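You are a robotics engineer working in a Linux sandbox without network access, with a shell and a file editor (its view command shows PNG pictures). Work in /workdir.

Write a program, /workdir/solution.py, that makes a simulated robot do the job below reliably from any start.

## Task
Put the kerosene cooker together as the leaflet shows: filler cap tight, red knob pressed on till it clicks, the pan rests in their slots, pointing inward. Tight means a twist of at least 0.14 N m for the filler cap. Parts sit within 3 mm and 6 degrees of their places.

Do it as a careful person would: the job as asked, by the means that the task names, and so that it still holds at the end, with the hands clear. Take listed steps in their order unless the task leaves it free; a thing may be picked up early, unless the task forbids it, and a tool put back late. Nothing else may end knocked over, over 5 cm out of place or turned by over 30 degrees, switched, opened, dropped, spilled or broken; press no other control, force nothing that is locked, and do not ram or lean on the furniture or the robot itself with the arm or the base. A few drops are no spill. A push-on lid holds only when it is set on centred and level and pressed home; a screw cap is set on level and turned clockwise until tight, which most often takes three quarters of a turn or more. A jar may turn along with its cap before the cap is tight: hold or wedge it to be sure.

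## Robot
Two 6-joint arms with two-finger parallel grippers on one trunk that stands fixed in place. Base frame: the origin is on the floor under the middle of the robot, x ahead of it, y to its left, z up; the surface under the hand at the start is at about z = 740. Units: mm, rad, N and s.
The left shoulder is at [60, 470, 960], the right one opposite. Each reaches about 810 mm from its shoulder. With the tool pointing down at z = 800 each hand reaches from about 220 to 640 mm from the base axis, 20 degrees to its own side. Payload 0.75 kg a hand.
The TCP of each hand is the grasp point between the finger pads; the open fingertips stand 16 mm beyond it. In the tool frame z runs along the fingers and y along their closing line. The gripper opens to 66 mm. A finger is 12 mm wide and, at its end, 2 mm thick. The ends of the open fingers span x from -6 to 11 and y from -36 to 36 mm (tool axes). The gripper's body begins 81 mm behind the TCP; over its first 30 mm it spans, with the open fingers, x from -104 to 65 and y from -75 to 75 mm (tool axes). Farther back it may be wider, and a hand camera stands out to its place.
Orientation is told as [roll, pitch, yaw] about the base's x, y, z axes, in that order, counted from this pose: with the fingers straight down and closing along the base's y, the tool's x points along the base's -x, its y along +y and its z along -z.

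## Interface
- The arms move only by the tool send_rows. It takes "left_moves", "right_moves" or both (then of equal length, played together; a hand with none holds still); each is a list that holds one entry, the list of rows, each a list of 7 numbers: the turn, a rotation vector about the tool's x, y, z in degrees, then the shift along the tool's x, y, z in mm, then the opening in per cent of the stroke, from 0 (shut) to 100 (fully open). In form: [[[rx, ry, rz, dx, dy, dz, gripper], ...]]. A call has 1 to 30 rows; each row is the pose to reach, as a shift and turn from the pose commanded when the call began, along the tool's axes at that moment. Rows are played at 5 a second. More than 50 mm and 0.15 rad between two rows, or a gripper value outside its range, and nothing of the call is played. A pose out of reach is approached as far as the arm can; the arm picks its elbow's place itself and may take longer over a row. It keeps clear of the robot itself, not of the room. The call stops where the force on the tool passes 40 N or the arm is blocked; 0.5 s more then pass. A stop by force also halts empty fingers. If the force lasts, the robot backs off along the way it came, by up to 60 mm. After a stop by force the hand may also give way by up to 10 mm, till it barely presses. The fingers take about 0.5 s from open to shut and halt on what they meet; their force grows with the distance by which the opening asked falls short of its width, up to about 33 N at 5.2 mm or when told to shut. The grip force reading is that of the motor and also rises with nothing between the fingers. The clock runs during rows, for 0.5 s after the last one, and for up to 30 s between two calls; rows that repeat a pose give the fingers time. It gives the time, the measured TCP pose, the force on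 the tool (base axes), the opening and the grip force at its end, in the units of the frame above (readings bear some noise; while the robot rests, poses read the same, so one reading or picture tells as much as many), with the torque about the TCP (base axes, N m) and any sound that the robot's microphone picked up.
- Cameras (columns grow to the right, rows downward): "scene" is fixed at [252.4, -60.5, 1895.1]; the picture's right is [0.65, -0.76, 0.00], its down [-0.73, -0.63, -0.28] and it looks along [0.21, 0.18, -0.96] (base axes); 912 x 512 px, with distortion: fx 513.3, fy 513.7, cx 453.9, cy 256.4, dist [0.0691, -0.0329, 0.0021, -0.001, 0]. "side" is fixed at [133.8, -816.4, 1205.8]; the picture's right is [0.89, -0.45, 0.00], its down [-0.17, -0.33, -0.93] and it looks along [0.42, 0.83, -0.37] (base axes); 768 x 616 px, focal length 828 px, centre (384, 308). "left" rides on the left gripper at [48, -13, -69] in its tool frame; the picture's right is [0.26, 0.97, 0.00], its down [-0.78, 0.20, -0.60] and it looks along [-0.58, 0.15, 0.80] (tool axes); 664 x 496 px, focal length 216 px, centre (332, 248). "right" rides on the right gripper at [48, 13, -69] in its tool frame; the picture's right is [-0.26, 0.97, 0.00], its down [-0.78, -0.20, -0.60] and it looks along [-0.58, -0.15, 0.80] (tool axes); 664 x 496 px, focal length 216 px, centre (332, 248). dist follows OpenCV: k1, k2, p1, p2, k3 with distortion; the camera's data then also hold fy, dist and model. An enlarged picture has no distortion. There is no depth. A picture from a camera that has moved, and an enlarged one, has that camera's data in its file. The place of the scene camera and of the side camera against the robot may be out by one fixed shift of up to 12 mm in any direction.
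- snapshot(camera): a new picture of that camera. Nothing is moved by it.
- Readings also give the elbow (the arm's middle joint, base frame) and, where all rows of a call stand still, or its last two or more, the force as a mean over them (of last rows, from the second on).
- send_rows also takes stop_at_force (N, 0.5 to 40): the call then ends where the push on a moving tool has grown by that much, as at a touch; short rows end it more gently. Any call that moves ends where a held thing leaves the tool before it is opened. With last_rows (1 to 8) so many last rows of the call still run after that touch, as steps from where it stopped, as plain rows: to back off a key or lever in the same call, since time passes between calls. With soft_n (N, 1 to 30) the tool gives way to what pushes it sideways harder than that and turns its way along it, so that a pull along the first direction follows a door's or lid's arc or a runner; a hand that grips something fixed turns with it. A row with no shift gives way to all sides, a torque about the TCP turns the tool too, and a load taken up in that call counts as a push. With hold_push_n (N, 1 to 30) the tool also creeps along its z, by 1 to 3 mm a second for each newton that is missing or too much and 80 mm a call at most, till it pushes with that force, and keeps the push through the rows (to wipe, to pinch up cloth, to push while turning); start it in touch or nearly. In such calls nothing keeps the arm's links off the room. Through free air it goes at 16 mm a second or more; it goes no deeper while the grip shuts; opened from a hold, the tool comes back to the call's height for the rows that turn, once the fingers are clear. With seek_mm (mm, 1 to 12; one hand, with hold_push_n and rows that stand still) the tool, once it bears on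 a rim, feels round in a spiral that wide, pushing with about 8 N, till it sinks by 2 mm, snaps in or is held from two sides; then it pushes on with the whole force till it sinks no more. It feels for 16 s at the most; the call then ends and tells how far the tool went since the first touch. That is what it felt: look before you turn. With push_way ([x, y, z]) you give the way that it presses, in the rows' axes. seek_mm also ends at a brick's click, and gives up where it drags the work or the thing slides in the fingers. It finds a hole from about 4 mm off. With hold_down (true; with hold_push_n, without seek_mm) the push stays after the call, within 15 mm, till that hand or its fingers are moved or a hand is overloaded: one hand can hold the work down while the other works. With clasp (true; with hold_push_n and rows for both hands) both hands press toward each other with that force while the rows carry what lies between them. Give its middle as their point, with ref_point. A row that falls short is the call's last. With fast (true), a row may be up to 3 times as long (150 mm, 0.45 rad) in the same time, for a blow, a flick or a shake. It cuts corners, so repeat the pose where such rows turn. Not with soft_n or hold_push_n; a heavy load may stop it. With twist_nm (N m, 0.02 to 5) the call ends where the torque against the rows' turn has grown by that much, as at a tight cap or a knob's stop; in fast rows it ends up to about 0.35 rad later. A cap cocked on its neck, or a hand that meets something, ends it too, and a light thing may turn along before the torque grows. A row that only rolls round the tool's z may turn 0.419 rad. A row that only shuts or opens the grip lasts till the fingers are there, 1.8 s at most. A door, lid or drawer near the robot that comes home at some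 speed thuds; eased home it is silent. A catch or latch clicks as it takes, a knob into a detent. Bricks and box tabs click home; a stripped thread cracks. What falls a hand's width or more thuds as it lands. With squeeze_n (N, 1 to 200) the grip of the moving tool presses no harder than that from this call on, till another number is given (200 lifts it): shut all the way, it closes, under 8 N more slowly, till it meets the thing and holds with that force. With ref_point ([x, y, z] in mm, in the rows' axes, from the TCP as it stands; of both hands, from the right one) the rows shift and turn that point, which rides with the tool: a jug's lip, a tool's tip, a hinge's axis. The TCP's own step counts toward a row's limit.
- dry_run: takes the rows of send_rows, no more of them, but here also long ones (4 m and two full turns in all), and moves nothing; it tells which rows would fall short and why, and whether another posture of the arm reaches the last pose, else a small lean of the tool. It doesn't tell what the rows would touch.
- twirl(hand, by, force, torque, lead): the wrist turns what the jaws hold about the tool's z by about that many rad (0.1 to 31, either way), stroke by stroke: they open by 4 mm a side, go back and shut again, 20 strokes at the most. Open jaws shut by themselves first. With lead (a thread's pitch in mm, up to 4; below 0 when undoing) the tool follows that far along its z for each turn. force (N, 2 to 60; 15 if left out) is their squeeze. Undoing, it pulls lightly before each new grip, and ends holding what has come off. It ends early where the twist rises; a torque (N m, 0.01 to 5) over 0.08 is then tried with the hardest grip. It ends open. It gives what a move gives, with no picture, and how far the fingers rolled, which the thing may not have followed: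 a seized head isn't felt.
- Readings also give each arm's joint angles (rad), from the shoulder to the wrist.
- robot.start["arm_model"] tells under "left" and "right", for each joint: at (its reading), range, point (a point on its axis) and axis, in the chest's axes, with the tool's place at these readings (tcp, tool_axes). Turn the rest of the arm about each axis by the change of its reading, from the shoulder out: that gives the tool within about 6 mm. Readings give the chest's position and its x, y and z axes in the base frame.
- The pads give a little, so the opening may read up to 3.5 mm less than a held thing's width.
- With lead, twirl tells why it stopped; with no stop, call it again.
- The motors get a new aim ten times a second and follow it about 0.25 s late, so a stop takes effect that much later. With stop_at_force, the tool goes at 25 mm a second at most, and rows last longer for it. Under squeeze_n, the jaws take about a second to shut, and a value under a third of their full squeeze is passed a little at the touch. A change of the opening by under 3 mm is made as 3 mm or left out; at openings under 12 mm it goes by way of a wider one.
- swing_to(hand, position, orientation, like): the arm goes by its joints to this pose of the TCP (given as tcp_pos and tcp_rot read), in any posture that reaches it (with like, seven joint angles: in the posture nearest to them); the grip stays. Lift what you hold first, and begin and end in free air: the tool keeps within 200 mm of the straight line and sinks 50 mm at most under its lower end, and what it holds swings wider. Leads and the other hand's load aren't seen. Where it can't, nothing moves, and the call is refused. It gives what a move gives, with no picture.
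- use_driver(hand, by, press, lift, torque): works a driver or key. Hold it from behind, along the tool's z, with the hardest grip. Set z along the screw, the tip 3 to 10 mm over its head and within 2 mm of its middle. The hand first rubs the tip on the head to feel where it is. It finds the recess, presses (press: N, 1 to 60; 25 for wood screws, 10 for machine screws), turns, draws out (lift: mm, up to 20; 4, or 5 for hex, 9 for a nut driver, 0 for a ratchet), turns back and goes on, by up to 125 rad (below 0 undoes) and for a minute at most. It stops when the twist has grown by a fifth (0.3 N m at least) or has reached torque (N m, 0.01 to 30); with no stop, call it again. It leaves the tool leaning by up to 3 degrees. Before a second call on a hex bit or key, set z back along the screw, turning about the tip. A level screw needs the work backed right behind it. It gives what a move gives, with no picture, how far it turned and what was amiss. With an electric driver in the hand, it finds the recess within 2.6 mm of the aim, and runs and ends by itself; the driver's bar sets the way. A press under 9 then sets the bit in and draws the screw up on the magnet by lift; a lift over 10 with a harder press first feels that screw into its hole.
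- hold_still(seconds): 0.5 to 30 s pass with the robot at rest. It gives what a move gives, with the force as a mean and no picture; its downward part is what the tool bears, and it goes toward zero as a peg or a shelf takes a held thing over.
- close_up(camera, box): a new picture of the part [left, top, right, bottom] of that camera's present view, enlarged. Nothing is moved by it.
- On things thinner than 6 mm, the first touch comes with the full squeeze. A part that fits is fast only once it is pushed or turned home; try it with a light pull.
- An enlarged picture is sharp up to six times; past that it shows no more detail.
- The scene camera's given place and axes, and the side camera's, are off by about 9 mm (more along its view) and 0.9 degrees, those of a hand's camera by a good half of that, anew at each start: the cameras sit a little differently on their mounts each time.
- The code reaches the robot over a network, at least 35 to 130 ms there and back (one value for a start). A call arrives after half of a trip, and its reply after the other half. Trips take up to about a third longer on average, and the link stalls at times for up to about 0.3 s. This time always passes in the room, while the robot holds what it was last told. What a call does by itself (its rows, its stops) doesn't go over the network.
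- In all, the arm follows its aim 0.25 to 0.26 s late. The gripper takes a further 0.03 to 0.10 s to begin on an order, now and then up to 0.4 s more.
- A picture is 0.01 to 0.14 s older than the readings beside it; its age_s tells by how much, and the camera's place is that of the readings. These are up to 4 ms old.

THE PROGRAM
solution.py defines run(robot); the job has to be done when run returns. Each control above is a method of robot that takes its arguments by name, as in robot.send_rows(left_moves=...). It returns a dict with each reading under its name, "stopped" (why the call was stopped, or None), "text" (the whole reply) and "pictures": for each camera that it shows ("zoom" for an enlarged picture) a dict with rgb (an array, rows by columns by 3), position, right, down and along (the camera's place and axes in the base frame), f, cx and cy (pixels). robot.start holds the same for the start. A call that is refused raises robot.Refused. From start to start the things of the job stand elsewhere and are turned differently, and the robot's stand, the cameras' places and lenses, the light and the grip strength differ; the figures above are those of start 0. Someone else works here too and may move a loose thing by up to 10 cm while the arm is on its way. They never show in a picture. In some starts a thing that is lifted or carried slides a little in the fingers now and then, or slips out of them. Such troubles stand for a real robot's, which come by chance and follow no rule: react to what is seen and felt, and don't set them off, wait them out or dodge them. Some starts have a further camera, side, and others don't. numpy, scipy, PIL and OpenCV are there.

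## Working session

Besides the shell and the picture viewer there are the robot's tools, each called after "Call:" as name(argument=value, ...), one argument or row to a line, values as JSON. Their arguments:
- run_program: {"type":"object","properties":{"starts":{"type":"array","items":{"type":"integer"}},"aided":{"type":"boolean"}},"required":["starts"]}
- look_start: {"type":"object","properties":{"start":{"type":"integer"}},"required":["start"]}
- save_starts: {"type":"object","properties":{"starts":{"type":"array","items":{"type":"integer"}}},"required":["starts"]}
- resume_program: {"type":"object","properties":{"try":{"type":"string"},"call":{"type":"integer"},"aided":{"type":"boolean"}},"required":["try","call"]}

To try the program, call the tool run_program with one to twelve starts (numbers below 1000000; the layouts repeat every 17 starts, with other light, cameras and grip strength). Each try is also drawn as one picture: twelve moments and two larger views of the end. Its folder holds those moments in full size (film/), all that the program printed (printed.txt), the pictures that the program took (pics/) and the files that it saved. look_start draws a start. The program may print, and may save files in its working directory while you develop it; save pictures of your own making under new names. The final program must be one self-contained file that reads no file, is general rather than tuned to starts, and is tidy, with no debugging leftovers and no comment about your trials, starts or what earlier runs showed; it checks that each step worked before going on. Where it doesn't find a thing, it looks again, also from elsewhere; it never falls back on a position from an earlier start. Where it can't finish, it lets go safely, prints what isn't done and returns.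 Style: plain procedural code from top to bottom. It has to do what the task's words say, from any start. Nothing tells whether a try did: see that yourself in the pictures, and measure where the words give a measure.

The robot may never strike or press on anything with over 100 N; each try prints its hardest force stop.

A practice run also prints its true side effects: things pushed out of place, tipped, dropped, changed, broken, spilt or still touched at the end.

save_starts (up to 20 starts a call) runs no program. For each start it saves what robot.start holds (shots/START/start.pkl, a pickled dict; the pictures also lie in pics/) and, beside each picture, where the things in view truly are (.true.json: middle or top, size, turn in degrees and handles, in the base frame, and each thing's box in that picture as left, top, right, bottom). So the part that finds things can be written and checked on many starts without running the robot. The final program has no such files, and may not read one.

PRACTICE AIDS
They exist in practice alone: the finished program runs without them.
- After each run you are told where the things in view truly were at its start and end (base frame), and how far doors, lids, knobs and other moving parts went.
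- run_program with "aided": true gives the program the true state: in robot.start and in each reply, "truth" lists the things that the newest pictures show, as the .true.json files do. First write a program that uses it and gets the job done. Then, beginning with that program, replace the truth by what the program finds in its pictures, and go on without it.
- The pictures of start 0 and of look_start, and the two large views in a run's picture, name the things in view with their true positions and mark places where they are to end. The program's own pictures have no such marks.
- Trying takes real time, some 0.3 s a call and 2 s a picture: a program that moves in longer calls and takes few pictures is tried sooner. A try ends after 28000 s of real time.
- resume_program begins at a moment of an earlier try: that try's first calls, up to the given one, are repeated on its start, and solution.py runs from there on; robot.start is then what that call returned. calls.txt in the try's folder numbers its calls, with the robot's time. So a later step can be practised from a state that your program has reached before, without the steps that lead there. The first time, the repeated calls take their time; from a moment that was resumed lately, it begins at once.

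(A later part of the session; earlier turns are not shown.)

```bash
cd /workdir; cat src/a_head.py src/b_shapes.py src/c_vision.py
```

```text
"""Assemble the kerosene cooker: filler cap, knob, sleeves, spreader, drum, top ring and pan rests.

Every thing is known by its shape. Fitting those shapes to the scene camera's picture gives a map of the
table; fitting them to a hand camera's picture tells where that hand truly is and how it holds a part.
Lengths are in mm, angles in rad unless a name says degrees, poses are 4 x 4 matrices.
"""
from heapq import heappop, heappush

import cv2
import numpy as np
from numpy.linalg import inv, norm
from scipy.ndimage import gaussian_filter1d
from scipy.spatial import ConvexHull
from scipy.spatial.transform import Rotation

TABLE = 740.0
UP = np.array([0.0, 0.0, 1.0])
HANDS = ("left", "right")
RANDOM = np.random.default_rng(0)


# ---------------------------------------------------------------- poses

def rotation(vector):
    return Rotation.from_rotvec(vector).as_matrix()


def frame(turn=np.eye(3), place=(0, 0, 0)):
    pose = np.eye(4)
    pose[:3, :3], pose[:3, 3] = turn, place
    return pose


def shift(x=0.0, y=0.0, z=0.0):
    return frame(place=(x, y, z))


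def spin(angle, axis=UP):
    return frame(rotation(angle * np.asarray(axis, float)))


def pose_of(step):
    """The pose, or stack of poses, for steps of six numbers: rotation vector, then shift."""
    step = np.asarray(step, float)
    pose = np.zeros(step.shape[:-1] + (4, 4))
    pose[..., :3, :3], pose[..., :3, 3], pose[..., 3, 3] = rotation(step[..., :3]), step[..., 3:], 1
    return pose


def step_of(pose):
    return np.r_[Rotation.from_matrix(pose[:3, :3]).as_rotvec(), pose[:3, 3]]


def moved(pose, points):
    return np.asarray(points, float) @ pose[:3, :3].T + pose[:3, 3]


def carry_of(pose):
    """The matrix that tells a step along this pose's axes as a step along the axes that the pose is told in."""
    carry = np.kron(np.eye(2), pose[:3, :3])
    carry[3:, :3] = np.cross(pose[:3, 3], pose[:3, :3].T).T
    return carry


def unit(vectors):
    return vectors / (norm(vectors, axis=-1, keepdims=True) + 1e-12)


def heading(pose):
    return np.arctan2(pose[1, 0], pose[0, 0])


def lean(pose):
    return np.arccos(np.clip(pose[2, 2], -1, 1))


def wrapped(angle, period=2 * np.pi):
    return (angle + period / 2) % period - period / 2


def on_table(x, y, yaw=0.0):
    return shift(x, y, TABLE) @ spin(yaw)


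def spread(degrees, mm):
    """A covariance for steps, from the standard deviations of turn and shift (one or three each)."""
    return np.diag(np.r_[np.radians(degrees) * np.ones(3), np.asarray(mm) * np.ones(3)] ** 2 + 1e-10)


# ---------------------------------------------------------------- shapes

WHITE, GREEN, BRASS, RED = (1, 1, 1), (0.32, 0.53, 0.43), (0.66, 0.51, 0.25), (0.85, 0.3, 0.28)
GREY, DULL, BLACK, SHADOW = (0.52, 0.51, 0.5), (0.35, 0.35, 0.35), (0.25, 0.25, 0.25), (0.15, 0.15, 0.15)
PINK, UNKNOWN = (0.95, 0.75, 0.72), (np.nan, np.nan, np.nan)


def tint_of(colours):
    """Log colours, in which hue counts twice as much as brightness."""
    logs = np.log(colours + 0.1)
    return 2 * logs - logs.mean(-1, keepdims=True)


def shaded(colour, facing_up):
    return tint_of(np.multiply.outer(0.86 + 0.14 * np.asarray(facing_up), colour))


def lathe(profile, colours, at=(0, 0), smooth=()):
    """A round solid from (radius, height) points, anticlockwise; the rims listed in smooth show only as outlines."""
    profile, bands, tints, points, tangents = np.array(profile, float), [], [], [], []
    for i, ((r0, z0), (r1, z1)) in enumerate(zip(profile, profile[1:])):
        bands.append([*at, r0, z0, r1, z1 + 0.01 * (z0 == z1)])
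        colour = colours[i] if isinstance(colours, list) else colours
        tints.append(shaded(colour, (r0 - r1) / np.hypot(r1 - r0, z1 - z0)))
        if r0 > 0:
            a = np.arange(0, 2 * np.pi, 1 / r0)
            points.append(np.c_[at[0] + r0 * np.cos(a), at[1] + r0 * np.sin(a), z0 + 0 * a])
            tangents.append(np.c_[-np.sin(a), np.cos(a), 0 * a, 0 * a + (i not in smooth)])
    return {"bands": bands, "band tints": tints, "points": points, "tangents": tangents}


def block(corners, colour, edged=True):
    """A convex solid round the corners; one that is not edged only hides what lies behind it."""
    hull = ConvexHull(corners)
    points, tangents = [], []
    for i, others in enumerate(hull.neighbors):
        for j in others:
            if edged and i < j and hull.equations[i, :3] @ hull.equations[j, :3] < 0.9:
                a, b = hull.points[np.intersect1d(hull.simplices[i], hull.simplices[j])]
                part = np.arange(0.8, norm(b - a) - 0.5)[:, None]
                points.append(a + part * unit(b - a))
                tangents.append(0 * part + np.r_[unit(b - a), 1])
    planes = np.unique(hull.equations.round(5), axis=0)
    return {"blocks": [(planes, shaded(colour, planes[:, 2]))], "points": points, "tangents": tangents, "corners": [hull.points]}


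def slab(outline, y0, y1, colour, degrees=0, edged=True):
    corners = [(x, y, z) for x, z in outline for y in (y0, y1)]
    return block(moved(spin(np.radians(degrees)), corners), colour, edged)


def oblong(x0, x1, z0, z1):
    return [(x0, z0), (x1, z0), (x1, z1), (x0, z1)]


def shape_of(*solids):
    shape = {key: [item for solid in solids for item in solid.get(key, [])]
             for key in ("bands", "band tints", "blocks", "points", "tangents", "corners")}
    shape["bands"], shape["band tints"] = np.reshape(shape["bands"], (-1, 6)), np.array(shape["band tints"])
    shape["points"], shape["tangents"] = np.vstack(shape["points"]), np.vstack(shape["tangents"])
    shape["corners"] = np.vstack(shape["corners"] + [shape["points"][::4]])
    shape["middle"] = (shape["corners"].min(0) + shape["corners"].max(0)) / 2
    shape["size"] = norm(shape["corners"] - shape["middle"], axis=1).max() + 2
    return shape


def tube(outer, inner, height, outside, inside, stands=True):
    """An open tube; what shows through one that stands lies in its shadow."""
    profile = [(inner, 0), (outer, 0), (outer, height), (inner, height), (inner, 0.5)] + [(0, 0.5)] * stands
    return shape_of(lathe(profile, [inside, outside, GREY, inside, SHADOW], smooth=(0,)))


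def finger(side):
    """A finger as the hand camera sees it, in the tool's frame when shut: the blade, and the knuckle behind it."""
    blade = [(7.5, 0.17, 16), (7.5, 1.7, 16), (-2.37, 0.17, 16), (-2.37, 1.7, 16),
             (18, 3.93, -34), (18, 22.2, -34), (-23.1, 5.13, -50), (-23.1, 28.7, -50)]
    knuckle = [(17, -31), (27, -37), (31, -44), (30, -54), (24, -82), (-20, -82), (-24, -49)]
    return shape_of(block(np.multiply(blade, (1, side, 1)), BLACK), slab(knuckle, 3 * side, 28 * side, BLACK, edged=False))


POSTS, SLOTS = (90, 210, 330), (30, 150, 270)
NECK, PIN = (0, -87.5), (135.2, 0)
SHAPES = {
    "tank": shape_of(
        lathe([(0, 0), (115, 0), (115, 37), (117, 40.7), (110.6, 45.5), (103.4, 48), (0, 48)], GREEN, smooth=(2, 4, 5)),
        lathe([(0, 74), (52, 74), (52, 86), (50.7, 86), (49, 82), (49, 79), (0, 79)], [DULL, DULL, GREY, DULL, DULL, (0.42, 0.41, 0.41)],
              smooth=(4,)),
        lathe([(25.3, 79), (25.3, 83), (23.8, 86), (22.1, 86), (22.1, 79)], [DULL, GREY, GREY, DULL], smooth=(1,)),
        lathe([(16.4, 79), (16.4, 86), (13, 90), (0, 90)], [SHADOW, GREY, GREY]),
        lathe([(12.9, 48), (12.9, 79.6), (10.3, 82), (9, 82), (0, 82)], [DULL, GREY, DULL, BLACK], NECK),
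        lathe([(3, 61), (3, 72), (1.9, 74), (0, 74)], GREY, PIN, smooth=(1,)),
        slab(oblong(20, 146, 57, 61), -8.8, 8.8, GREY),
        *[slab(oblong(88.4, 101.8, 48, 165), -8.8, 8.8, BLACK, a) for a in POSTS],
        *[slab([(95, 165), (101.8, 165), (101.8, 177), (99.5, 177), (95, 171)], -8.8, 8.8, BLACK, a) for a in POSTS]),
    "cap": shape_of(lathe([(0, 0), (17, 0), (17, 16.5), (15.7, 18), (0, 18)], BRASS, smooth=(2,))),
    "knob": shape_of(lathe([(0, 0), (8.7, 0), (9.8, 3), (10.4, 15.4), (10.6, 20), (8.3, 22), (0, 22)], [PINK] * 3 + [RED] * 3,
                           smooth=(2, 3, 4, 5))),
    "narrow sleeve": tube(20, 18.1, 73.5, GREY, BLACK),
    "spreader": shape_of(lathe([(0, 0), (15, 0), (16.1, 3), (16.1, 7), (21, 7), (21, 9), (6, 11), (6, 21), (7, 21), (7, 23),
                                (6, 24), (0, 24)], BRASS, smooth=(2, 9))),
    "wide sleeve": tube(29, 27.2, 68.7, GREY, DULL),
    "drum": tube(48, 45.5, 79.4, UNKNOWN, GREY),
    "ring": shape_of(
        lathe([(46, 0), (94, 0), (94, 18), (91, 18), (91, 4), (49, 4), (49, 11), (46, 11), (46, 0)],
              [BLACK, BLACK, BLACK, SHADOW, BLACK, SHADOW, BLACK, BLACK]),
        *[slab(oblong(48.2, 91, low, high), 7.2 * side, 9 * side, colour, a, edged=low > 4)
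          for a in SLOTS for side in (-1, 1) for low, high, colour in ((4, 12.75, BLACK), (12.75, 12.8, DULL))]),
    "rest": shape_of(
        slab([(-9, 1.4), (-7.6, 0), (29.6, 0), (31, 1.4), (31, 31), (27, 35), (-9, 35)], -5, 5, GREY),
        slab([(-9, 18.3), (-31, 29), (-31, 35), (-9, 35)], -5, 5, GREY)),
}
LOOSE_SHAPES = {**SHAPES, "narrow sleeve": tube(20, 18.1, 73.5, GREY, BLACK, False), "wide sleeve": tube(29, 27.2, 68.7, GREY, DULL, False),
                "drum": tube(48, 45.5, 79.4, UNKNOWN, UNKNOWN, False)}
FINGERS = {side: finger(side) for side in (-1, 1)}


# ---------------------------------------------------------------- fitting shapes to pictures
# A body is a pair of shape and pose; in this section poses are told in the camera's frame.

def picture_of(data):
    axes = np.array([data["right"], data["down"], data["along"]], float).T
    return {"light": tint_of(data["rgb"].astype(np.float32) / 180), "blurred": {}, "f": data["f"], "shading": 1,
            "centre": np.array([data["cx"], data["cy"]], float),
            "pose": frame(Rotation.from_matrix(axes).as_matrix(), data["position"])}


def pixels(picture, points):
    return picture["centre"] + picture["f"] * points[..., :2] / np.maximum(points[..., 2:], 1)


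def in_view(picture, spots, margin=3):
    size = picture["light"].shape[1::-1]
    return ((spots > margin) & (spots < np.subtract(size, margin))).all(-1)


def sample(picture, spots, halvings=0):
    """The picture's log colours at a table of spots, from a copy that is halved in size so many times."""
    if halvings not in picture["blurred"]:
        image = picture["light"]
        for _ in range(halvings):
            image = cv2.pyrDown(image)
        picture["blurred"][halvings] = image
    if not spots.size:
        return np.zeros(spots.shape[:2] + (3,), np.float32)
    spots = ((spots - 0.5) / 2 ** halvings).astype(np.float32)
    return cv2.remap(picture["blurred"][halvings], spots, None, cv2.INTER_LINEAR, borderMode=cv2.BORDER_REPLICATE)


def band_hits(bands, eye, rays):
    x, y, (r0, z0, r1, z1) = eye[0] - bands[:, 0], eye[1] - bands[:, 1], bands[:, 2:].T
    dx, dy, dz = rays.T[:, :, None]
    slope = (r1 - r0) / (z1 - z0)
    radius = r0 + slope * (eye[2] - z0)
    a, b = dx ** 2 + dy ** 2 - (slope * dz) ** 2, x * dx + y * dy - radius * slope * dz
    root = np.sqrt(b * b - a * (x * x + y * y - radius ** 2))
    far = np.stack([-b - root, -b + root]) / a
    part = (eye[2] + far * dz - z0) / (z1 - z0)
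    return np.where((far > 0) & (part >= 0) & (part <= 1), far, np.inf).min(0)


@np.errstate(all="ignore")
def cast(bodies, rays):
    """How far each ray from the camera gets, and the log colour that it meets."""
    reach, tints = np.full(len(rays), np.inf), np.tile(shaded(WHITE, 1), (len(rays), 1))
    for shape, pose in bodies:
        middle = moved(pose, shape["middle"])
        near = np.flatnonzero(middle @ middle - np.maximum(rays @ middle, 0) ** 2 < shape["size"] ** 2)
        if not len(near):
            continue
        eye, local, hits = inv(pose)[:3, 3], rays[near] @ pose[:3, :3], []
        if len(shape["bands"]):
            far = band_hits(shape["bands"], eye, local)
            hits.append((far.min(1), shape["band tints"][far.argmin(1)]))
        for planes, faces in shape["blocks"]:
            rate = local @ planes[:, :3].T
            far = -(planes[:, :3] @ eye + planes[:, 3]) / rate
            entry, leave = np.where(rate < 0, far, -np.inf), np.where(rate > 0, far, np.inf).min(1)
            far = entry.max(1)
            hits.append((np.where((far < leave) & (far > 0), far, np.inf), faces[entry.argmax(1)]))
        for far, tint in hits:
            first = far < reach[near]
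            reach[near[first]], tints[near[first]] = far[first], tint[first]
    return reach, tints


def outline(shape, eye):
    """Points a millimetre apart on the shape's edges and on the flanks of its round solids.

    With each comes its tangent, and a fourth number that is 0 where the edge is smooth.
    """
    points, tangents = [shape["points"]], [shape["tangents"]]
    for x, y, r0, z0, r1, z1 in shape["bands"]:
        if z1 - z0 > 1:
            slope = (r1 - r0) / (z1 - z0)
            cosine = (r0 + slope * (eye[2] - z0)) / (np.hypot(eye[0] - x, eye[1] - y) + 1e-6)
            for side in (-1, 1) if abs(cosine) < 1 else ():
                a = np.arctan2(eye[1] - y, eye[0] - x) + side * np.arccos(cosine)
                way = unit(np.array([slope * np.cos(a), slope * np.sin(a), 1]))
                part = np.arange(0.5, np.hypot(r1 - r0, z1 - z0))[:, None]
                points.append((x + r0 * np.cos(a), y + r0 * np.sin(a), z0) + part * way)
                tangents.append(0 * part + np.r_[way, 1])
    return np.vstack(points), np.vstack(tangents)


def edge_marks(picture, bodies, others, count):
    """About count visible spots on the bodies' edges, each with its normal and the colours due on both sides."""
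    points, tangents, owners = [], [], []
    for number, (shape, pose) in enumerate(bodies):
        local, ways = outline(shape, inv(pose)[:3, 3])
        points.append(moved(pose, local))
        tangents.append(np.c_[ways[:, :3] @ pose[:3, :3].T, ways[:, 3]])
        owners.append(np.full(len(local), number))
    points, tangents, owners = np.vstack(points), np.vstack(tangents), np.concatenate(owners)
    spots = pixels(picture, points)
    along = pixels(picture, points + tangents[:, :3]) - spots
    length = np.cumsum(norm(along, axis=1) * (in_view(picture, spots) & (points[:, 2] > 10)))
    pitch = max(length[-1] / count / 2, 2)
    keep = np.flatnonzero(np.diff(length // pitch, prepend=0))
    points, owners, normals = points[keep], owners[keep], unit(along[keep])[:, ::-1] * (-1, 1)
    aside = np.c_[normals, np.zeros(len(keep))] * points[:, 2:] / picture["f"]
    rays = np.vstack([points + 0.08 * unit(aside), points - 0.08 * unit(aside), points + 1.2 * aside, points - 1.2 * aside])
    reach, tints = cast(list(bodies) + list(others), unit(rays))
    reach, tints = reach.reshape(4, -1), tints.reshape(4, -1, 3)
    seen = reach[:2].max(0) > norm(points, axis=1) + np.where(tangents[keep, 3], -0.8, 2)
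    return {"points": points[seen], "normals": normals[seen], "aside": aside[seen], "owners": owners[seen],
            "contrast": picture["shading"] * np.nan_to_num(tints[2] - tints[3])[seen], "pitch": pitch}


def likeness(contrast, due):
    """How well colour steps found (any table by mark by 3) match the steps due, from below 0 to 1.

    Where the hue is to change, brightness counts little, since metal shines.
    """
    dimming = np.minimum(1.6 * due.std(1, keepdims=True), 0.75)
    contrast, due = [steps - dimming * steps.mean(-1, keepdims=True) for steps in (contrast, due)]
    size = norm(due, axis=1)
    plain = size < 0.3
    forward = np.einsum("...ij,ij->...i", contrast, unit(due))
    total = np.sqrt(np.einsum("...j,...j->...", contrast, contrast))
    match = np.clip((1.6 * forward - 0.6 * total) / np.maximum(0.5 * size, 0.12), -0.3, 1)
    return np.where(plain, 0.4 * np.minimum(total / 0.2, 1), match)


def rate_poses(picture, marks, changes, halvings):
    """For a stack of changes of pose, how well the marks then lie on the picture's edges."""
    sides = []
    for side in (1, -1):
        points = marks["points"] + side * 1.2 * 2 ** halvings * marks["aside"]
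        points = points @ changes[:, :3, :3].transpose(0, 2, 1) + changes[:, None, :3, 3]
        sides.append(sample(picture, pixels(picture, points), halvings))
    return likeness(sides[0] - sides[1], marks["contrast"]).sum(1) / max(len(marks["points"]), 12)


def sharp_edges(picture):
    """For eight normals, half-size maps from 0 to 1 of where a sharp edge is near; shadows are too soft."""
    light, maps = cv2.pyrDown(picture["light"]), []
    slopes = [(cv2.Sobel(image, -1, 1, 0), cv2.Sobel(image, -1, 0, 1)) for image in (light, cv2.GaussianBlur(light, (0, 0), 2))]
    for a in np.arange(8) * np.pi / 8:
        (step, across), (soft, _) = [[norm(float(np.cos(b)) * dx + float(np.sin(b)) * dy, axis=2) for b in (a, a + np.pi / 2)]
                                     for dx, dy in slopes]
        edge = np.clip((step - 1.3 * across) / (0.7 * step + 0.05), 0, 1) * np.clip((step - 1.2 * soft - 0.05) / 0.15, 0, 1)
        maps.append(cv2.GaussianBlur(cv2.dilate(edge, np.ones((3, 3))), (0, 0), 0.8))
    return maps - np.min(maps, 0)


def rate_outlines(picture, marks, changes):
    """For a stack of changes of pose, the share of the marks that then lie near a sharp edge, whichever side of it is darker."""
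    points = marks["points"] @ changes[:, :3, :3].transpose(0, 2, 1) + changes[:, None, :3, 3]
    spots = np.clip(pixels(picture, points), 1, np.subtract(picture["light"].shape[1::-1], 2)).astype(int) // 2
    maps = np.round(np.arctan2(*marks["normals"].T[::-1]) * 8 / np.pi).astype(int) % 8
    return picture["edges"][maps, spots[..., 1], spots[..., 0]].sum(1) / max(len(maps), 12)


def mark_slopes(picture, marks, pivot):
    """Pixels that each mark moves along its normal for a step about the pivot."""
    points, normals = marks["points"], marks["normals"]
    push = np.c_[normals, -(normals * points[:, :2]).sum(1) / points[:, 2]] * picture["f"] / points[:, 2:]
    push = push @ pivot[:3, :3]
    return np.c_[np.cross(moved(inv(pivot), points), push), push]


def nearest_edges(picture, marks, window):
    """The offset in pixels from each mark to a fitting edge within the window, and how much to trust it."""
    offsets = np.arange(-window - 3, window + 3.1, 0.5)
    normals = marks["normals"][:, None]
    line = pixels(picture, marks["points"])[:, None] + offsets[:, None] * normals
    light = np.mean([sample(picture, line + k * normals[..., ::-1] * (1, -1)) for k in (-1, 0, 1)], 0)
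    slope = gaussian_filter1d(light, 1.4, axis=1, order=1)[:, 5:-5].transpose(1, 0, 2) * 5
    offsets, size = offsets[6:-6], norm(slope, axis=2)
    peak = (size[1:-1] > size[:-2]) & (size[1:-1] >= size[2:])
    worth = likeness(slope[1:-1], marks["contrast"]) * peak
    best, each = (worth * np.exp(-(offsets[:, None] / window) ** 2)).argmax(0), np.arange(len(normals))
    before, at, after = size[best, each], size[best + 1, each], size[best + 2, each]
    fine = np.clip((before - after) / np.minimum(before - 2 * at + after, -1e-6), -1, 1) / 4
    return offsets[best] + fine, np.maximum(worth[best, each], 0)


def placed(bodies, change):
    return [(shape, change @ pose) for shape, pose in bodies]


def search(picture, bodies, others, pivot, prior):
    """The likeliest step about the pivot, by a swarm of guesses that narrows from coarse to fine."""
    marks = edge_marks(picture, bodies, others, 160)
    if len(marks["points"]) < 12:
        return np.zeros(6)
    slopes = mark_slopes(picture, marks, pivot)
    metric, weight = slopes.T @ slopes / len(slopes), inv(prior)
    doubt = np.sqrt(np.trace(metric @ prior))
    swarm = RANDOM.multivariate_normal(np.zeros(6), 1.5 * prior, int(np.clip(120 * doubt, 200, 4000)), method="eigh")
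    coarsest = int(np.clip(np.log2(doubt / 3 + 1), 0, 3))
    for halvings in [coarsest] + [level for level in range(coarsest, -1, -1) for _ in range(2)]:
        marks_near = rate_poses(picture, marks, pivot @ pose_of(swarm) @ inv(pivot), halvings)
        order = np.argsort(0.002 * ((swarm @ weight) * swarm).sum(1) - marks_near)
        best = swarm[order[:40]]
        jitter = inv(4 * weight + metric / 0.5 / 4 ** halvings)
        swarm = np.vstack([best, np.repeat(best, 10, 0) + RANDOM.multivariate_normal(np.zeros(6), jitter, 400, method="eigh")])
    return swarm[0]


def fit(picture, bodies, others, pivot, prior, step=None):
    """Move the bodies as one, by a step about the pivot with the given covariance, onto the picture's edges.

    Gives the step, the change of pose, the information gained, and for each body the share of its edges that was
    found and their length in pixels.
    """
    step = search(picture, bodies, others, pivot, prior) if step is None else step
    weight = inv(prior)
    gained, share, length = np.zeros((6, 6)), np.zeros(len(bodies)), np.zeros(len(bodies))
    for window in (6, 4, 2.5, 2):
        marks = edge_marks(picture, placed(bodies, pivot @ pose_of(step) @ inv(pivot)), others, 500)
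        if len(marks["points"]) < 8:
            break
        offsets, trust = nearest_edges(picture, marks, window)
        slopes, extra = mark_slopes(picture, marks, pivot @ pose_of(step)), np.zeros(6)
        for _ in range(6):
            misses = offsets - slopes @ extra
            weights = trust / (1 + (4 * misses / window) ** 2) ** 2 * min(1, marks["pitch"] / 4)
            gained = slopes.T @ (slopes * weights[:, None])
            extra = np.linalg.solve(gained + weight, slopes.T @ (weights * offsets) - weight @ step)
        step = step_of(pose_of(step) @ pose_of(extra))
        due = likeness(marks["contrast"], marks["contrast"]).clip(0.4)
        length = np.bincount(marks["owners"], due, len(bodies))
        share = np.bincount(marks["owners"], trust * (abs(misses) < 1), len(bodies)) / (length + 1e-6)
        length = length * marks["pitch"]
    return {"step": step, "change": pivot @ pose_of(step) @ inv(pivot), "gained": gained, "share": share, "length": length,
            "score": share @ length / (length.sum() + 1e-6)}


def colour_marks(picture, bodies, others, count):
    """About count points on the bodies and just round the first, with the colours due there beside the table's white."""
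    shape, pose = bodies[0]
    spots = pixels(picture, moved(pose, shape["corners"]))
    low, high = spots.min(0) - 12, spots.max(0) + 12
    pitch = np.sqrt(np.prod(high - low) / count)
    grid = np.stack(np.meshgrid(*[np.arange(a + pitch / 2, b, pitch) for a, b in zip(low, high)]), -1).reshape(-1, 2)
    rays = unit(np.c_[grid - picture["centre"], np.full(len(grid), picture["f"])])
    reach, tints = cast(bodies, rays)
    keep = (cast(others, rays)[0] >= reach) & ~np.isnan(tints[:, 0])
    inside = np.isfinite(reach)
    points = rays * np.where(inside, reach, norm(pose[:3, 3]))[:, None]
    return {"points": points[keep], "tints": tints[keep] - shaded(WHITE, 1), "inside": inside[keep]}


def rate_colours(picture, marks, changes, halvings):
    """For a stack of changes of pose, how well the picture shows the colours due, from 0 to 1; the spot may lie in shade."""
    points = marks["points"] @ changes[:, :3, :3].transpose(0, 2, 1) + changes[:, None, :3, 3]
    off = sample(picture, pixels(picture, points), halvings) - picture["white"] - marks["tints"].astype(np.float32)
    bright, leeway, inside = off.mean(-1), 1 + 1.5 * marks["tints"].std(1), marks["inside"]
    hue, shade = off - bright[..., None], np.clip(bright @ ~inside / max((~inside).sum(), 1), -0.45, 0)
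    bright = bright - np.outer(shade, 1 - inside / 2)
    match = 1 / (1 + ((bright / 0.35) ** 2 + (hue ** 2).sum(-1) / 0.4 ** 2) / leeway ** 2)
    return match @ inside / max(inside.sum(), 1) * np.sqrt(match @ ~inside / max((~inside).sum(), 1))
```

Call:
run_program(
  starts=[0,1,2,3,5,6,9,11],
  aided=true,
)

```text
start 0: the program ran to its end; ended at 399 s after 245 calls; force stops 0; side effects: stove rest3 on the floor; stove rest3 was dropped, not set down; stove rest2 was dropped, not set down; stove drum was dropped, not set down; stove rest1 was dropped, not set down; picture: runs/032_start0/film.png
truly, at the start (base frame, mm): kerosene cooker tank middle [543.0, 134.0, 829.0], turned -13.0 degrees; narrow flame sleeve middle [411.0, -340.0, 777.0], turned -26.0 degrees; flame spreader middle [727.0, -225.0, 752.0], turned -47.0 degrees; wide flame sleeve middle [490.0, -57.0, 775.0], turned -86.0 degrees; heat drum middle [643.0, -96.0, 780.0], turned -105.0 degrees; cooker top ring middle [567.0, 431.0, 749.0], turned 104.0 degrees; pan rest middle [377.0, 454.0, 757.0], turned 131.0 degrees; pan rest middle [330.0, 83.0, 757.0], turned -164.0 degrees; pan rest middle [308.0, 182.0, 757.0], turned -25.0 degrees; filler cap middle [596.0, -240.0, 749.0], turned -21.0 degrees; wick lever knob middle [386.0, -156.0, 751.0], turned -19.0 degrees
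truly, at the end (base frame, mm): kerosene cooker tank middle [543.0, 134.0, 829.0], turned -13.0 degrees; narrow flame sleeve middle [711.0, -363.0, 760.0], turned 108.0 degrees; flame spreader middle [748.0, -214.0, 752.0], turned -46.0 degrees; wide flame sleeve middle [561.0, -8.0, 769.0], turned -92.0 degrees; heat drum middle [677.0, -112.0, 780.0], turned -108.0 degrees; cooker top ring middle [567.0, 431.0, 749.0], turned 104.0 degrees; pan rest middle [510.0, 229.0, 794.0], turned 96.0 degrees; pan rest middle [376.0, 135.0, 745.0], turned 4.0 degrees; pan rest middle [82.0, 287.0, 17.0], turned -141.0 degrees; filler cap middle [580.0, -281.0, 749.0], turned -18.0 degrees; wick lever knob middle [447.0, -50.0, 751.0], turned 151.0 degrees

start 1: the program ran to its end; ended at 348 s after 227 calls; force stops 0; side effects: stove rest1 on the floor; stove knob on the floor; stove rest3 was dropped, not set down; stove outer was dropped, not set down; stove rest1 was dropped, not set down; stove rest2 was dropped, not set down; picture: runs/032_start1/film.png
truly, at the start (base frame, mm): kerosene cooker tank middle [419.0, -10.0, 829.0], turned 180.0 degrees; narrow flame sleeve middle [428.0, -298.0, 777.0], turned 51.0 degrees; flame spreader middle [534.0, -333.0, 752.0], turned -63.0 degrees; wide flame sleeve middle [645.0, -157.0, 775.0], turned 174.0 degrees; heat drum middle [689.0, -344.0, 780.0], turned 98.0 degrees; cooker top ring middle [537.0, 225.0, 749.0], turned -89.0 degrees; pan rest middle [349.0, 207.0, 757.0], turned -50.0 degrees; pan rest middle [433.0, 407.0, 757.0], turned -140.0 degrees; pan rest middle [399.0, 295.0, 757.0], turned 121.0 degrees; filler cap middle [489.0, -214.0, 749.0], turned 28.0 degrees; wick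 lever knob middle [350.0, -221.0, 751.0], turned -79.0 degrees
truly, at the end (base frame, mm): kerosene cooker tank middle [419.0, -10.0, 829.0], turned 180.0 degrees; narrow flame sleeve middle [475.0, -247.0, 760.0], turned 154.0 degrees; flame spreader middle [519.0, -333.0, 752.0], turned -64.0 degrees; wide flame sleeve middle [705.0, -86.0, 769.0], turned 142.0 degrees; heat drum middle [566.0, -138.0, 780.0], turned -43.0 degrees; cooker top ring middle [537.0, 225.0, 749.0], turned -89.0 degrees; pan rest middle [-103.0, 509.0, 5.0], turned -23.0 degrees; pan rest middle [370.0, 244.0, 771.0], turned 42.0 degrees; pan rest middle [293.0, 261.0, 745.0], turned 119.0 degrees; filler cap middle [486.0, -177.0, 749.0], turned 29.0 degrees; wick lever knob middle [243.0, -24.0, 10.0], turned 36.0 degrees

start 2: the program ran to its end; ended at 364 s after 241 calls; force stops 0; side effects: stove outer was dropped, not set down; stove drum was dropped, not set down; stove rest1 was dropped, not set down; picture: runs/032_start2/film.png
truly, at the start (base frame, mm): kerosene cooker tank middle [589.0, -80.0, 829.0], turned -99.0 degrees; narrow flame sleeve middle [358.0, -175.0, 777.0], turned -80.0 degrees; flame spreader middle [534.0, -314.0, 752.0], turned -152.0 degrees; wide flame sleeve middle [589.0, -397.0, 775.0], turned -160.0 degrees; heat drum middle [658.0, -515.0, 780.0], turned -156.0 degrees; cooker top ring middle [588.0, 298.0, 749.0], turned 88.0 degrees; pan rest middle [456.0, 108.0, 757.0], turned 138.0 degrees; pan rest middle [376.0, 206.0, 757.0], turned 101.0 degrees; pan rest middle [435.0, 282.0, 757.0], turned 99.0 degrees; filler cap middle [360.0, -277.0, 749.0], turned 148.0 degrees; wick lever knob middle [645.0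, -298.0, 751.0], turned 44.0 degrees
truly, at the end (base frame, mm): kerosene cooker tank middle [589.0, -80.0, 829.0], turned -99.0 degrees; narrow flame sleeve middle [378.0, -163.0, 777.0], turned -81.0 degrees; flame spreader middle [507.0, -301.0, 752.0], turned -151.0 degrees; wide flame sleeve middle [719.0, -362.0, 769.0], turned -75.0 degrees; heat drum middle [639.0, -752.0, 752.0], turned 148.0 degrees; cooker top ring middle [588.0, 298.0, 749.0], turned 88.0 degrees; pan rest middle [398.0, 205.0, 745.0], turned -115.0 degrees; pan rest middle [360.0, 210.0, 745.0], turned 87.0 degrees; pan rest middle [355.0, 148.0, 745.0], turned -166.0 degrees; filler cap middle [361.0, -295.0, 749.0], turned 139.0 degrees; wick lever knob middle [764.0, -347.0, 751.0], turned 82.0 degrees

start 3: the program ran to its end; ended at 395 s after 246 calls; force stops 0; side effects: stove drum was dropped, not set down; stove rest1 was dropped, not set down; stove rest2 was dropped, not set down; picture: runs/032_start3/film.png
truly, at the start (base frame, mm): kerosene cooker tank middle [485.0, -58.0, 829.0], turned -79.0 degrees; narrow flame sleeve middle [354.0, -252.0, 777.0], turned -172.0 degrees; flame spreader middle [371.0, -374.0, 752.0], turned 170.0 degrees; wide flame sleeve middle [475.0, -436.0, 775.0], turned 162.0 degrees; heat drum middle [495.0, -310.0, 780.0], turned 77.0 degrees; cooker top ring middle [595.0, 270.0, 749.0], turned -91.0 degrees; pan rest middle [298.0, 170.0, 757.0], turned -120.0 degrees; pan rest middle [397.0, 246.0, 757.0], turned -91.0 degrees; pan rest middle [469.0, 213.0, 757.0], turned -91.0 degrees; filler cap middle [666.0, -364.0, 749.0], turned -85.0 degrees; wick lever knob middle [657.0, -172.0, 751.0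], turned 86.0 degrees
truly, at the end (base frame, mm): kerosene cooker tank middle [408.0, -2.0, 829.0], turned -80.0 degrees; narrow flame sleeve middle [409.0, -213.0, 760.0], turned 125.0 degrees; flame spreader middle [455.0, -375.0, 752.0], turned 166.0 degrees; wide flame sleeve middle [506.0, -413.0, 775.0], turned 173.0 degrees; heat drum middle [514.0, -332.0, 780.0], turned 80.0 degrees; cooker top ring middle [595.0, 270.0, 749.0], turned -91.0 degrees; pan rest middle [568.0, 144.0, 745.0], turned 93.0 degrees; pan rest middle [330.0, 162.0, 745.0], turned 61.0 degrees; pan rest middle [470.0, 213.0, 757.0], turned -95.0 degrees; filler cap middle [690.0, -336.0, 749.0], turned 5.0 degrees; wick lever knob middle [555.0, -241.0, 751.0], turned 30.0 degrees

start 5: the program ran to its end; ended at 447 s after 260 calls; force stops 0; side effects: stove drum was dropped, not set down; stove rest3 was dropped, not set down; stove rest2 was dropped, not set down; stove outer was dropped, not set down; picture: runs/032_start5/film.png
truly, at the start (base frame, mm): kerosene cooker tank middle [546.0, 23.0, 829.0], turned -85.0 degrees; narrow flame sleeve middle [389.0, -278.0, 777.0], turned -77.0 degrees; flame spreader middle [581.0, -359.0, 752.0], turned -12.0 degrees; wide flame sleeve middle [326.0, 4.0, 775.0], turned 166.0 degrees; heat drum middle [628.0, -191.0, 780.0], turned 3.0 degrees; cooker top ring middle [508.0, 410.0, 749.0], turned -113.0 degrees; pan rest middle [588.0, 229.0, 757.0], turned 153.0 degrees; pan rest middle [318.0, 175.0, 757.0], turned 118.0 degrees; pan rest middle [344.0, 380.0, 757.0], turned -52.0 degrees; filler cap middle [370.0, -195.0, 749.0], turned -148.0 degrees; wick lever knob middle [564.0, -298.0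, 751.0], turned 23.0 degrees
truly, at the end (base frame, mm): kerosene cooker tank middle [546.0, 23.0, 829.0], turned -85.0 degrees; narrow flame sleeve middle [441.0, -210.0, 760.0], turned -39.0 degrees; flame spreader middle [601.0, -343.0, 752.0], turned -2.0 degrees; wide flame sleeve middle [295.0, -5.0, 775.0], turned 167.0 degrees; heat drum middle [690.0, -247.0, 780.0], turned 1.0 degrees; cooker top ring middle [508.0, 410.0, 749.0], turned -113.0 degrees; pan rest middle [588.0, 229.0, 757.0], turned 153.0 degrees; pan rest middle [445.0, -133.0, 745.0], turned -114.0 degrees; pan rest middle [569.0, 306.0, 745.0], turned -146.0 degrees; filler cap middle [350.0, -161.0, 749.0], turned -164.0 degrees; wick lever knob middle [554.0, -121.0, 751.0], turned -21.0 degrees

start 6: the program ran to its end; ended at 397 s after 250 calls; force stops 0; side effects: stove rest3 on the floor; stove rest3 was dropped, not set down; stove drum was dropped, not set down; stove rest2 was dropped, not set down; picture: runs/032_start6/film.png
truly, at the start (base frame, mm): kerosene cooker tank middle [421.0, -82.0, 829.0], turned 88.0 degrees; narrow flame sleeve middle [709.0, -133.0, 777.0], turned 76.0 degrees; flame spreader middle [624.0, -251.0, 752.0], turned 89.0 degrees; wide flame sleeve middle [566.0, -498.0, 775.0], turned 82.0 degrees; heat drum middle [505.0, -327.0, 780.0], turned 5.0 degrees; cooker top ring middle [534.0, 265.0, 749.0], turned -39.0 degrees; pan rest middle [315.0, 196.0, 757.0], turned 71.0 degrees; pan rest middle [382.0, 93.0, 757.0], turned 147.0 degrees; pan rest middle [354.0, 416.0, 757.0], turned 13.0 degrees; filler cap middle [339.0, -321.0, 749.0], turned -173.0 degrees; wick lever knob middle [613.0, -330.0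, 751.0], turned 39.0 degrees
truly, at the end (base frame, mm): kerosene cooker tank middle [421.0, -82.0, 829.0], turned 88.0 degrees; narrow flame sleeve middle [726.0, -111.0, 777.0], turned 82.0 degrees; flame spreader middle [672.0, -361.0, 752.0], turned 88.0 degrees; wide flame sleeve middle [488.0, -510.0, 775.0], turned 83.0 degrees; heat drum middle [603.0, -331.0, 780.0], turned 4.0 degrees; cooker top ring middle [534.0, 265.0, 749.0], turned -39.0 degrees; pan rest middle [286.0, 340.0, 745.0], turned -90.0 degrees; pan rest middle [532.0, 47.0, 745.0], turned -158.0 degrees; pan rest middle [272.0, 615.0, 5.0], turned -103.0 degrees; filler cap middle [403.0, -186.0, 798.0], turned 88.0 degrees; wick lever knob middle [560.0, -124.0, 750.0], turned 42.0 degrees

start 9: the program ran to its end; ended at 443 s after 262 calls; force stops 0; side effects: stove rest3 was dropped, not set down; stove drum was dropped, not set down; stove outer was dropped, not set down; stove rest1 was dropped, not set down; picture: runs/032_start9/film.png
truly, at the start (base frame, mm): kerosene cooker tank middle [498.0, 18.0, 829.0], turned 180.0 degrees; narrow flame sleeve middle [451.0, -384.0, 777.0], turned 65.0 degrees; flame spreader middle [283.0, -325.0, 752.0], turned 25.0 degrees; wide flame sleeve middle [552.0, -369.0, 775.0], turned -12.0 degrees; heat drum middle [441.0, -233.0, 780.0], turned -52.0 degrees; cooker top ring middle [487.0, 333.0, 749.0], turned -120.0 degrees; pan rest middle [281.0, 302.0, 757.0], turned -23.0 degrees; pan rest middle [318.0, -92.0, 757.0], turned -82.0 degrees; pan rest middle [283.0, 183.0, 757.0], turned 155.0 degrees; filler cap middle [341.0, -232.0, 749.0], turned -176.0 degrees; wick lever knob middle [374.0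, -365.0, 751.0], turned -138.0 degrees
truly, at the end (base frame, mm): kerosene cooker tank middle [498.0, 18.0, 829.0], turned -180.0 degrees; narrow flame sleeve middle [514.0, -421.0, 760.0], turned 63.0 degrees; flame spreader middle [291.0, -330.0, 752.0], turned 27.0 degrees; wide flame sleeve middle [583.0, -147.0, 775.0], turned 2.0 degrees; heat drum middle [449.0, -206.0, 780.0], turned -40.0 degrees; cooker top ring middle [488.0, 334.0, 749.0], turned -120.0 degrees; pan rest middle [315.0, 118.0, 745.0], turned 114.0 degrees; pan rest middle [312.0, -230.0, 771.0], turned 85.0 degrees; pan rest middle [418.0, 351.0, 757.0], turned -111.0 degrees; filler cap middle [379.0, -245.0, 757.0], turned -38.0 degrees; wick lever knob middle [345.0, -248.0, 751.0], turned -99.0 degrees

start 11: the program crashed; ended at 121 s after 75 calls; force stops 0; side effects: none; picture: runs/032_start11/film.png
truly, at the start (base frame, mm): kerosene cooker tank middle [437.0, -16.0, 829.0], turned -90.0 degrees; narrow flame sleeve middle [555.0, -491.0, 777.0], turned -27.0 degrees; flame spreader middle [361.0, -246.0, 752.0], turned 126.0 degrees; wide flame sleeve middle [452.0, -308.0, 775.0], turned -176.0 degrees; heat drum middle [669.0, -270.0, 780.0], turned 174.0 degrees; cooker top ring middle [565.0, 311.0, 749.0], turned 70.0 degrees; pan rest middle [404.0, 273.0, 757.0], turned -57.0 degrees; pan rest middle [617.0, -16.0, 757.0], turned 50.0 degrees; pan rest middle [319.0, 250.0, 757.0], turned 15.0 degrees; filler cap middle [579.0, -338.0, 749.0], turned -170.0 degrees; wick lever knob middle [522.0, -274.0, 751.0], turned -99.0 degrees
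truly, at the end (base frame, mm): kerosene cooker tank middle [437.0, -16.0, 829.0], turned -90.0 degrees; narrow flame sleeve middle [555.0, -491.0, 777.0], turned -27.0 degrees; flame spreader middle [364.0, -241.0, 752.0], turned 127.0 degrees; wide flame sleeve middle [452.0, -308.0, 775.0], turned -175.0 degrees; heat drum middle [669.0, -270.0, 780.0], turned 174.0 degrees; cooker top ring middle [565.0, 311.0, 749.0], turned 70.0 degrees; pan rest middle [404.0, 273.0, 757.0], turned -57.0 degrees; pan rest middle [617.0, -16.0, 757.0], turned 50.0 degrees; pan rest middle [319.0, 250.0, 757.0], turned 15.0 degrees; filler cap middle [583.0, -346.0, 749.0], turned -172.0 degrees; wick lever knob middle [486.0, -272.0, 751.0], turned 27.0 degrees
Traceback (most recent call last):
  File "solution.py", line 1694, in run
    arm=plan['arm']; pick_up(job,th,plan); p=tool_pose(arm)
        ~~~~^^^^^^^
KeyError: 'arm'
```

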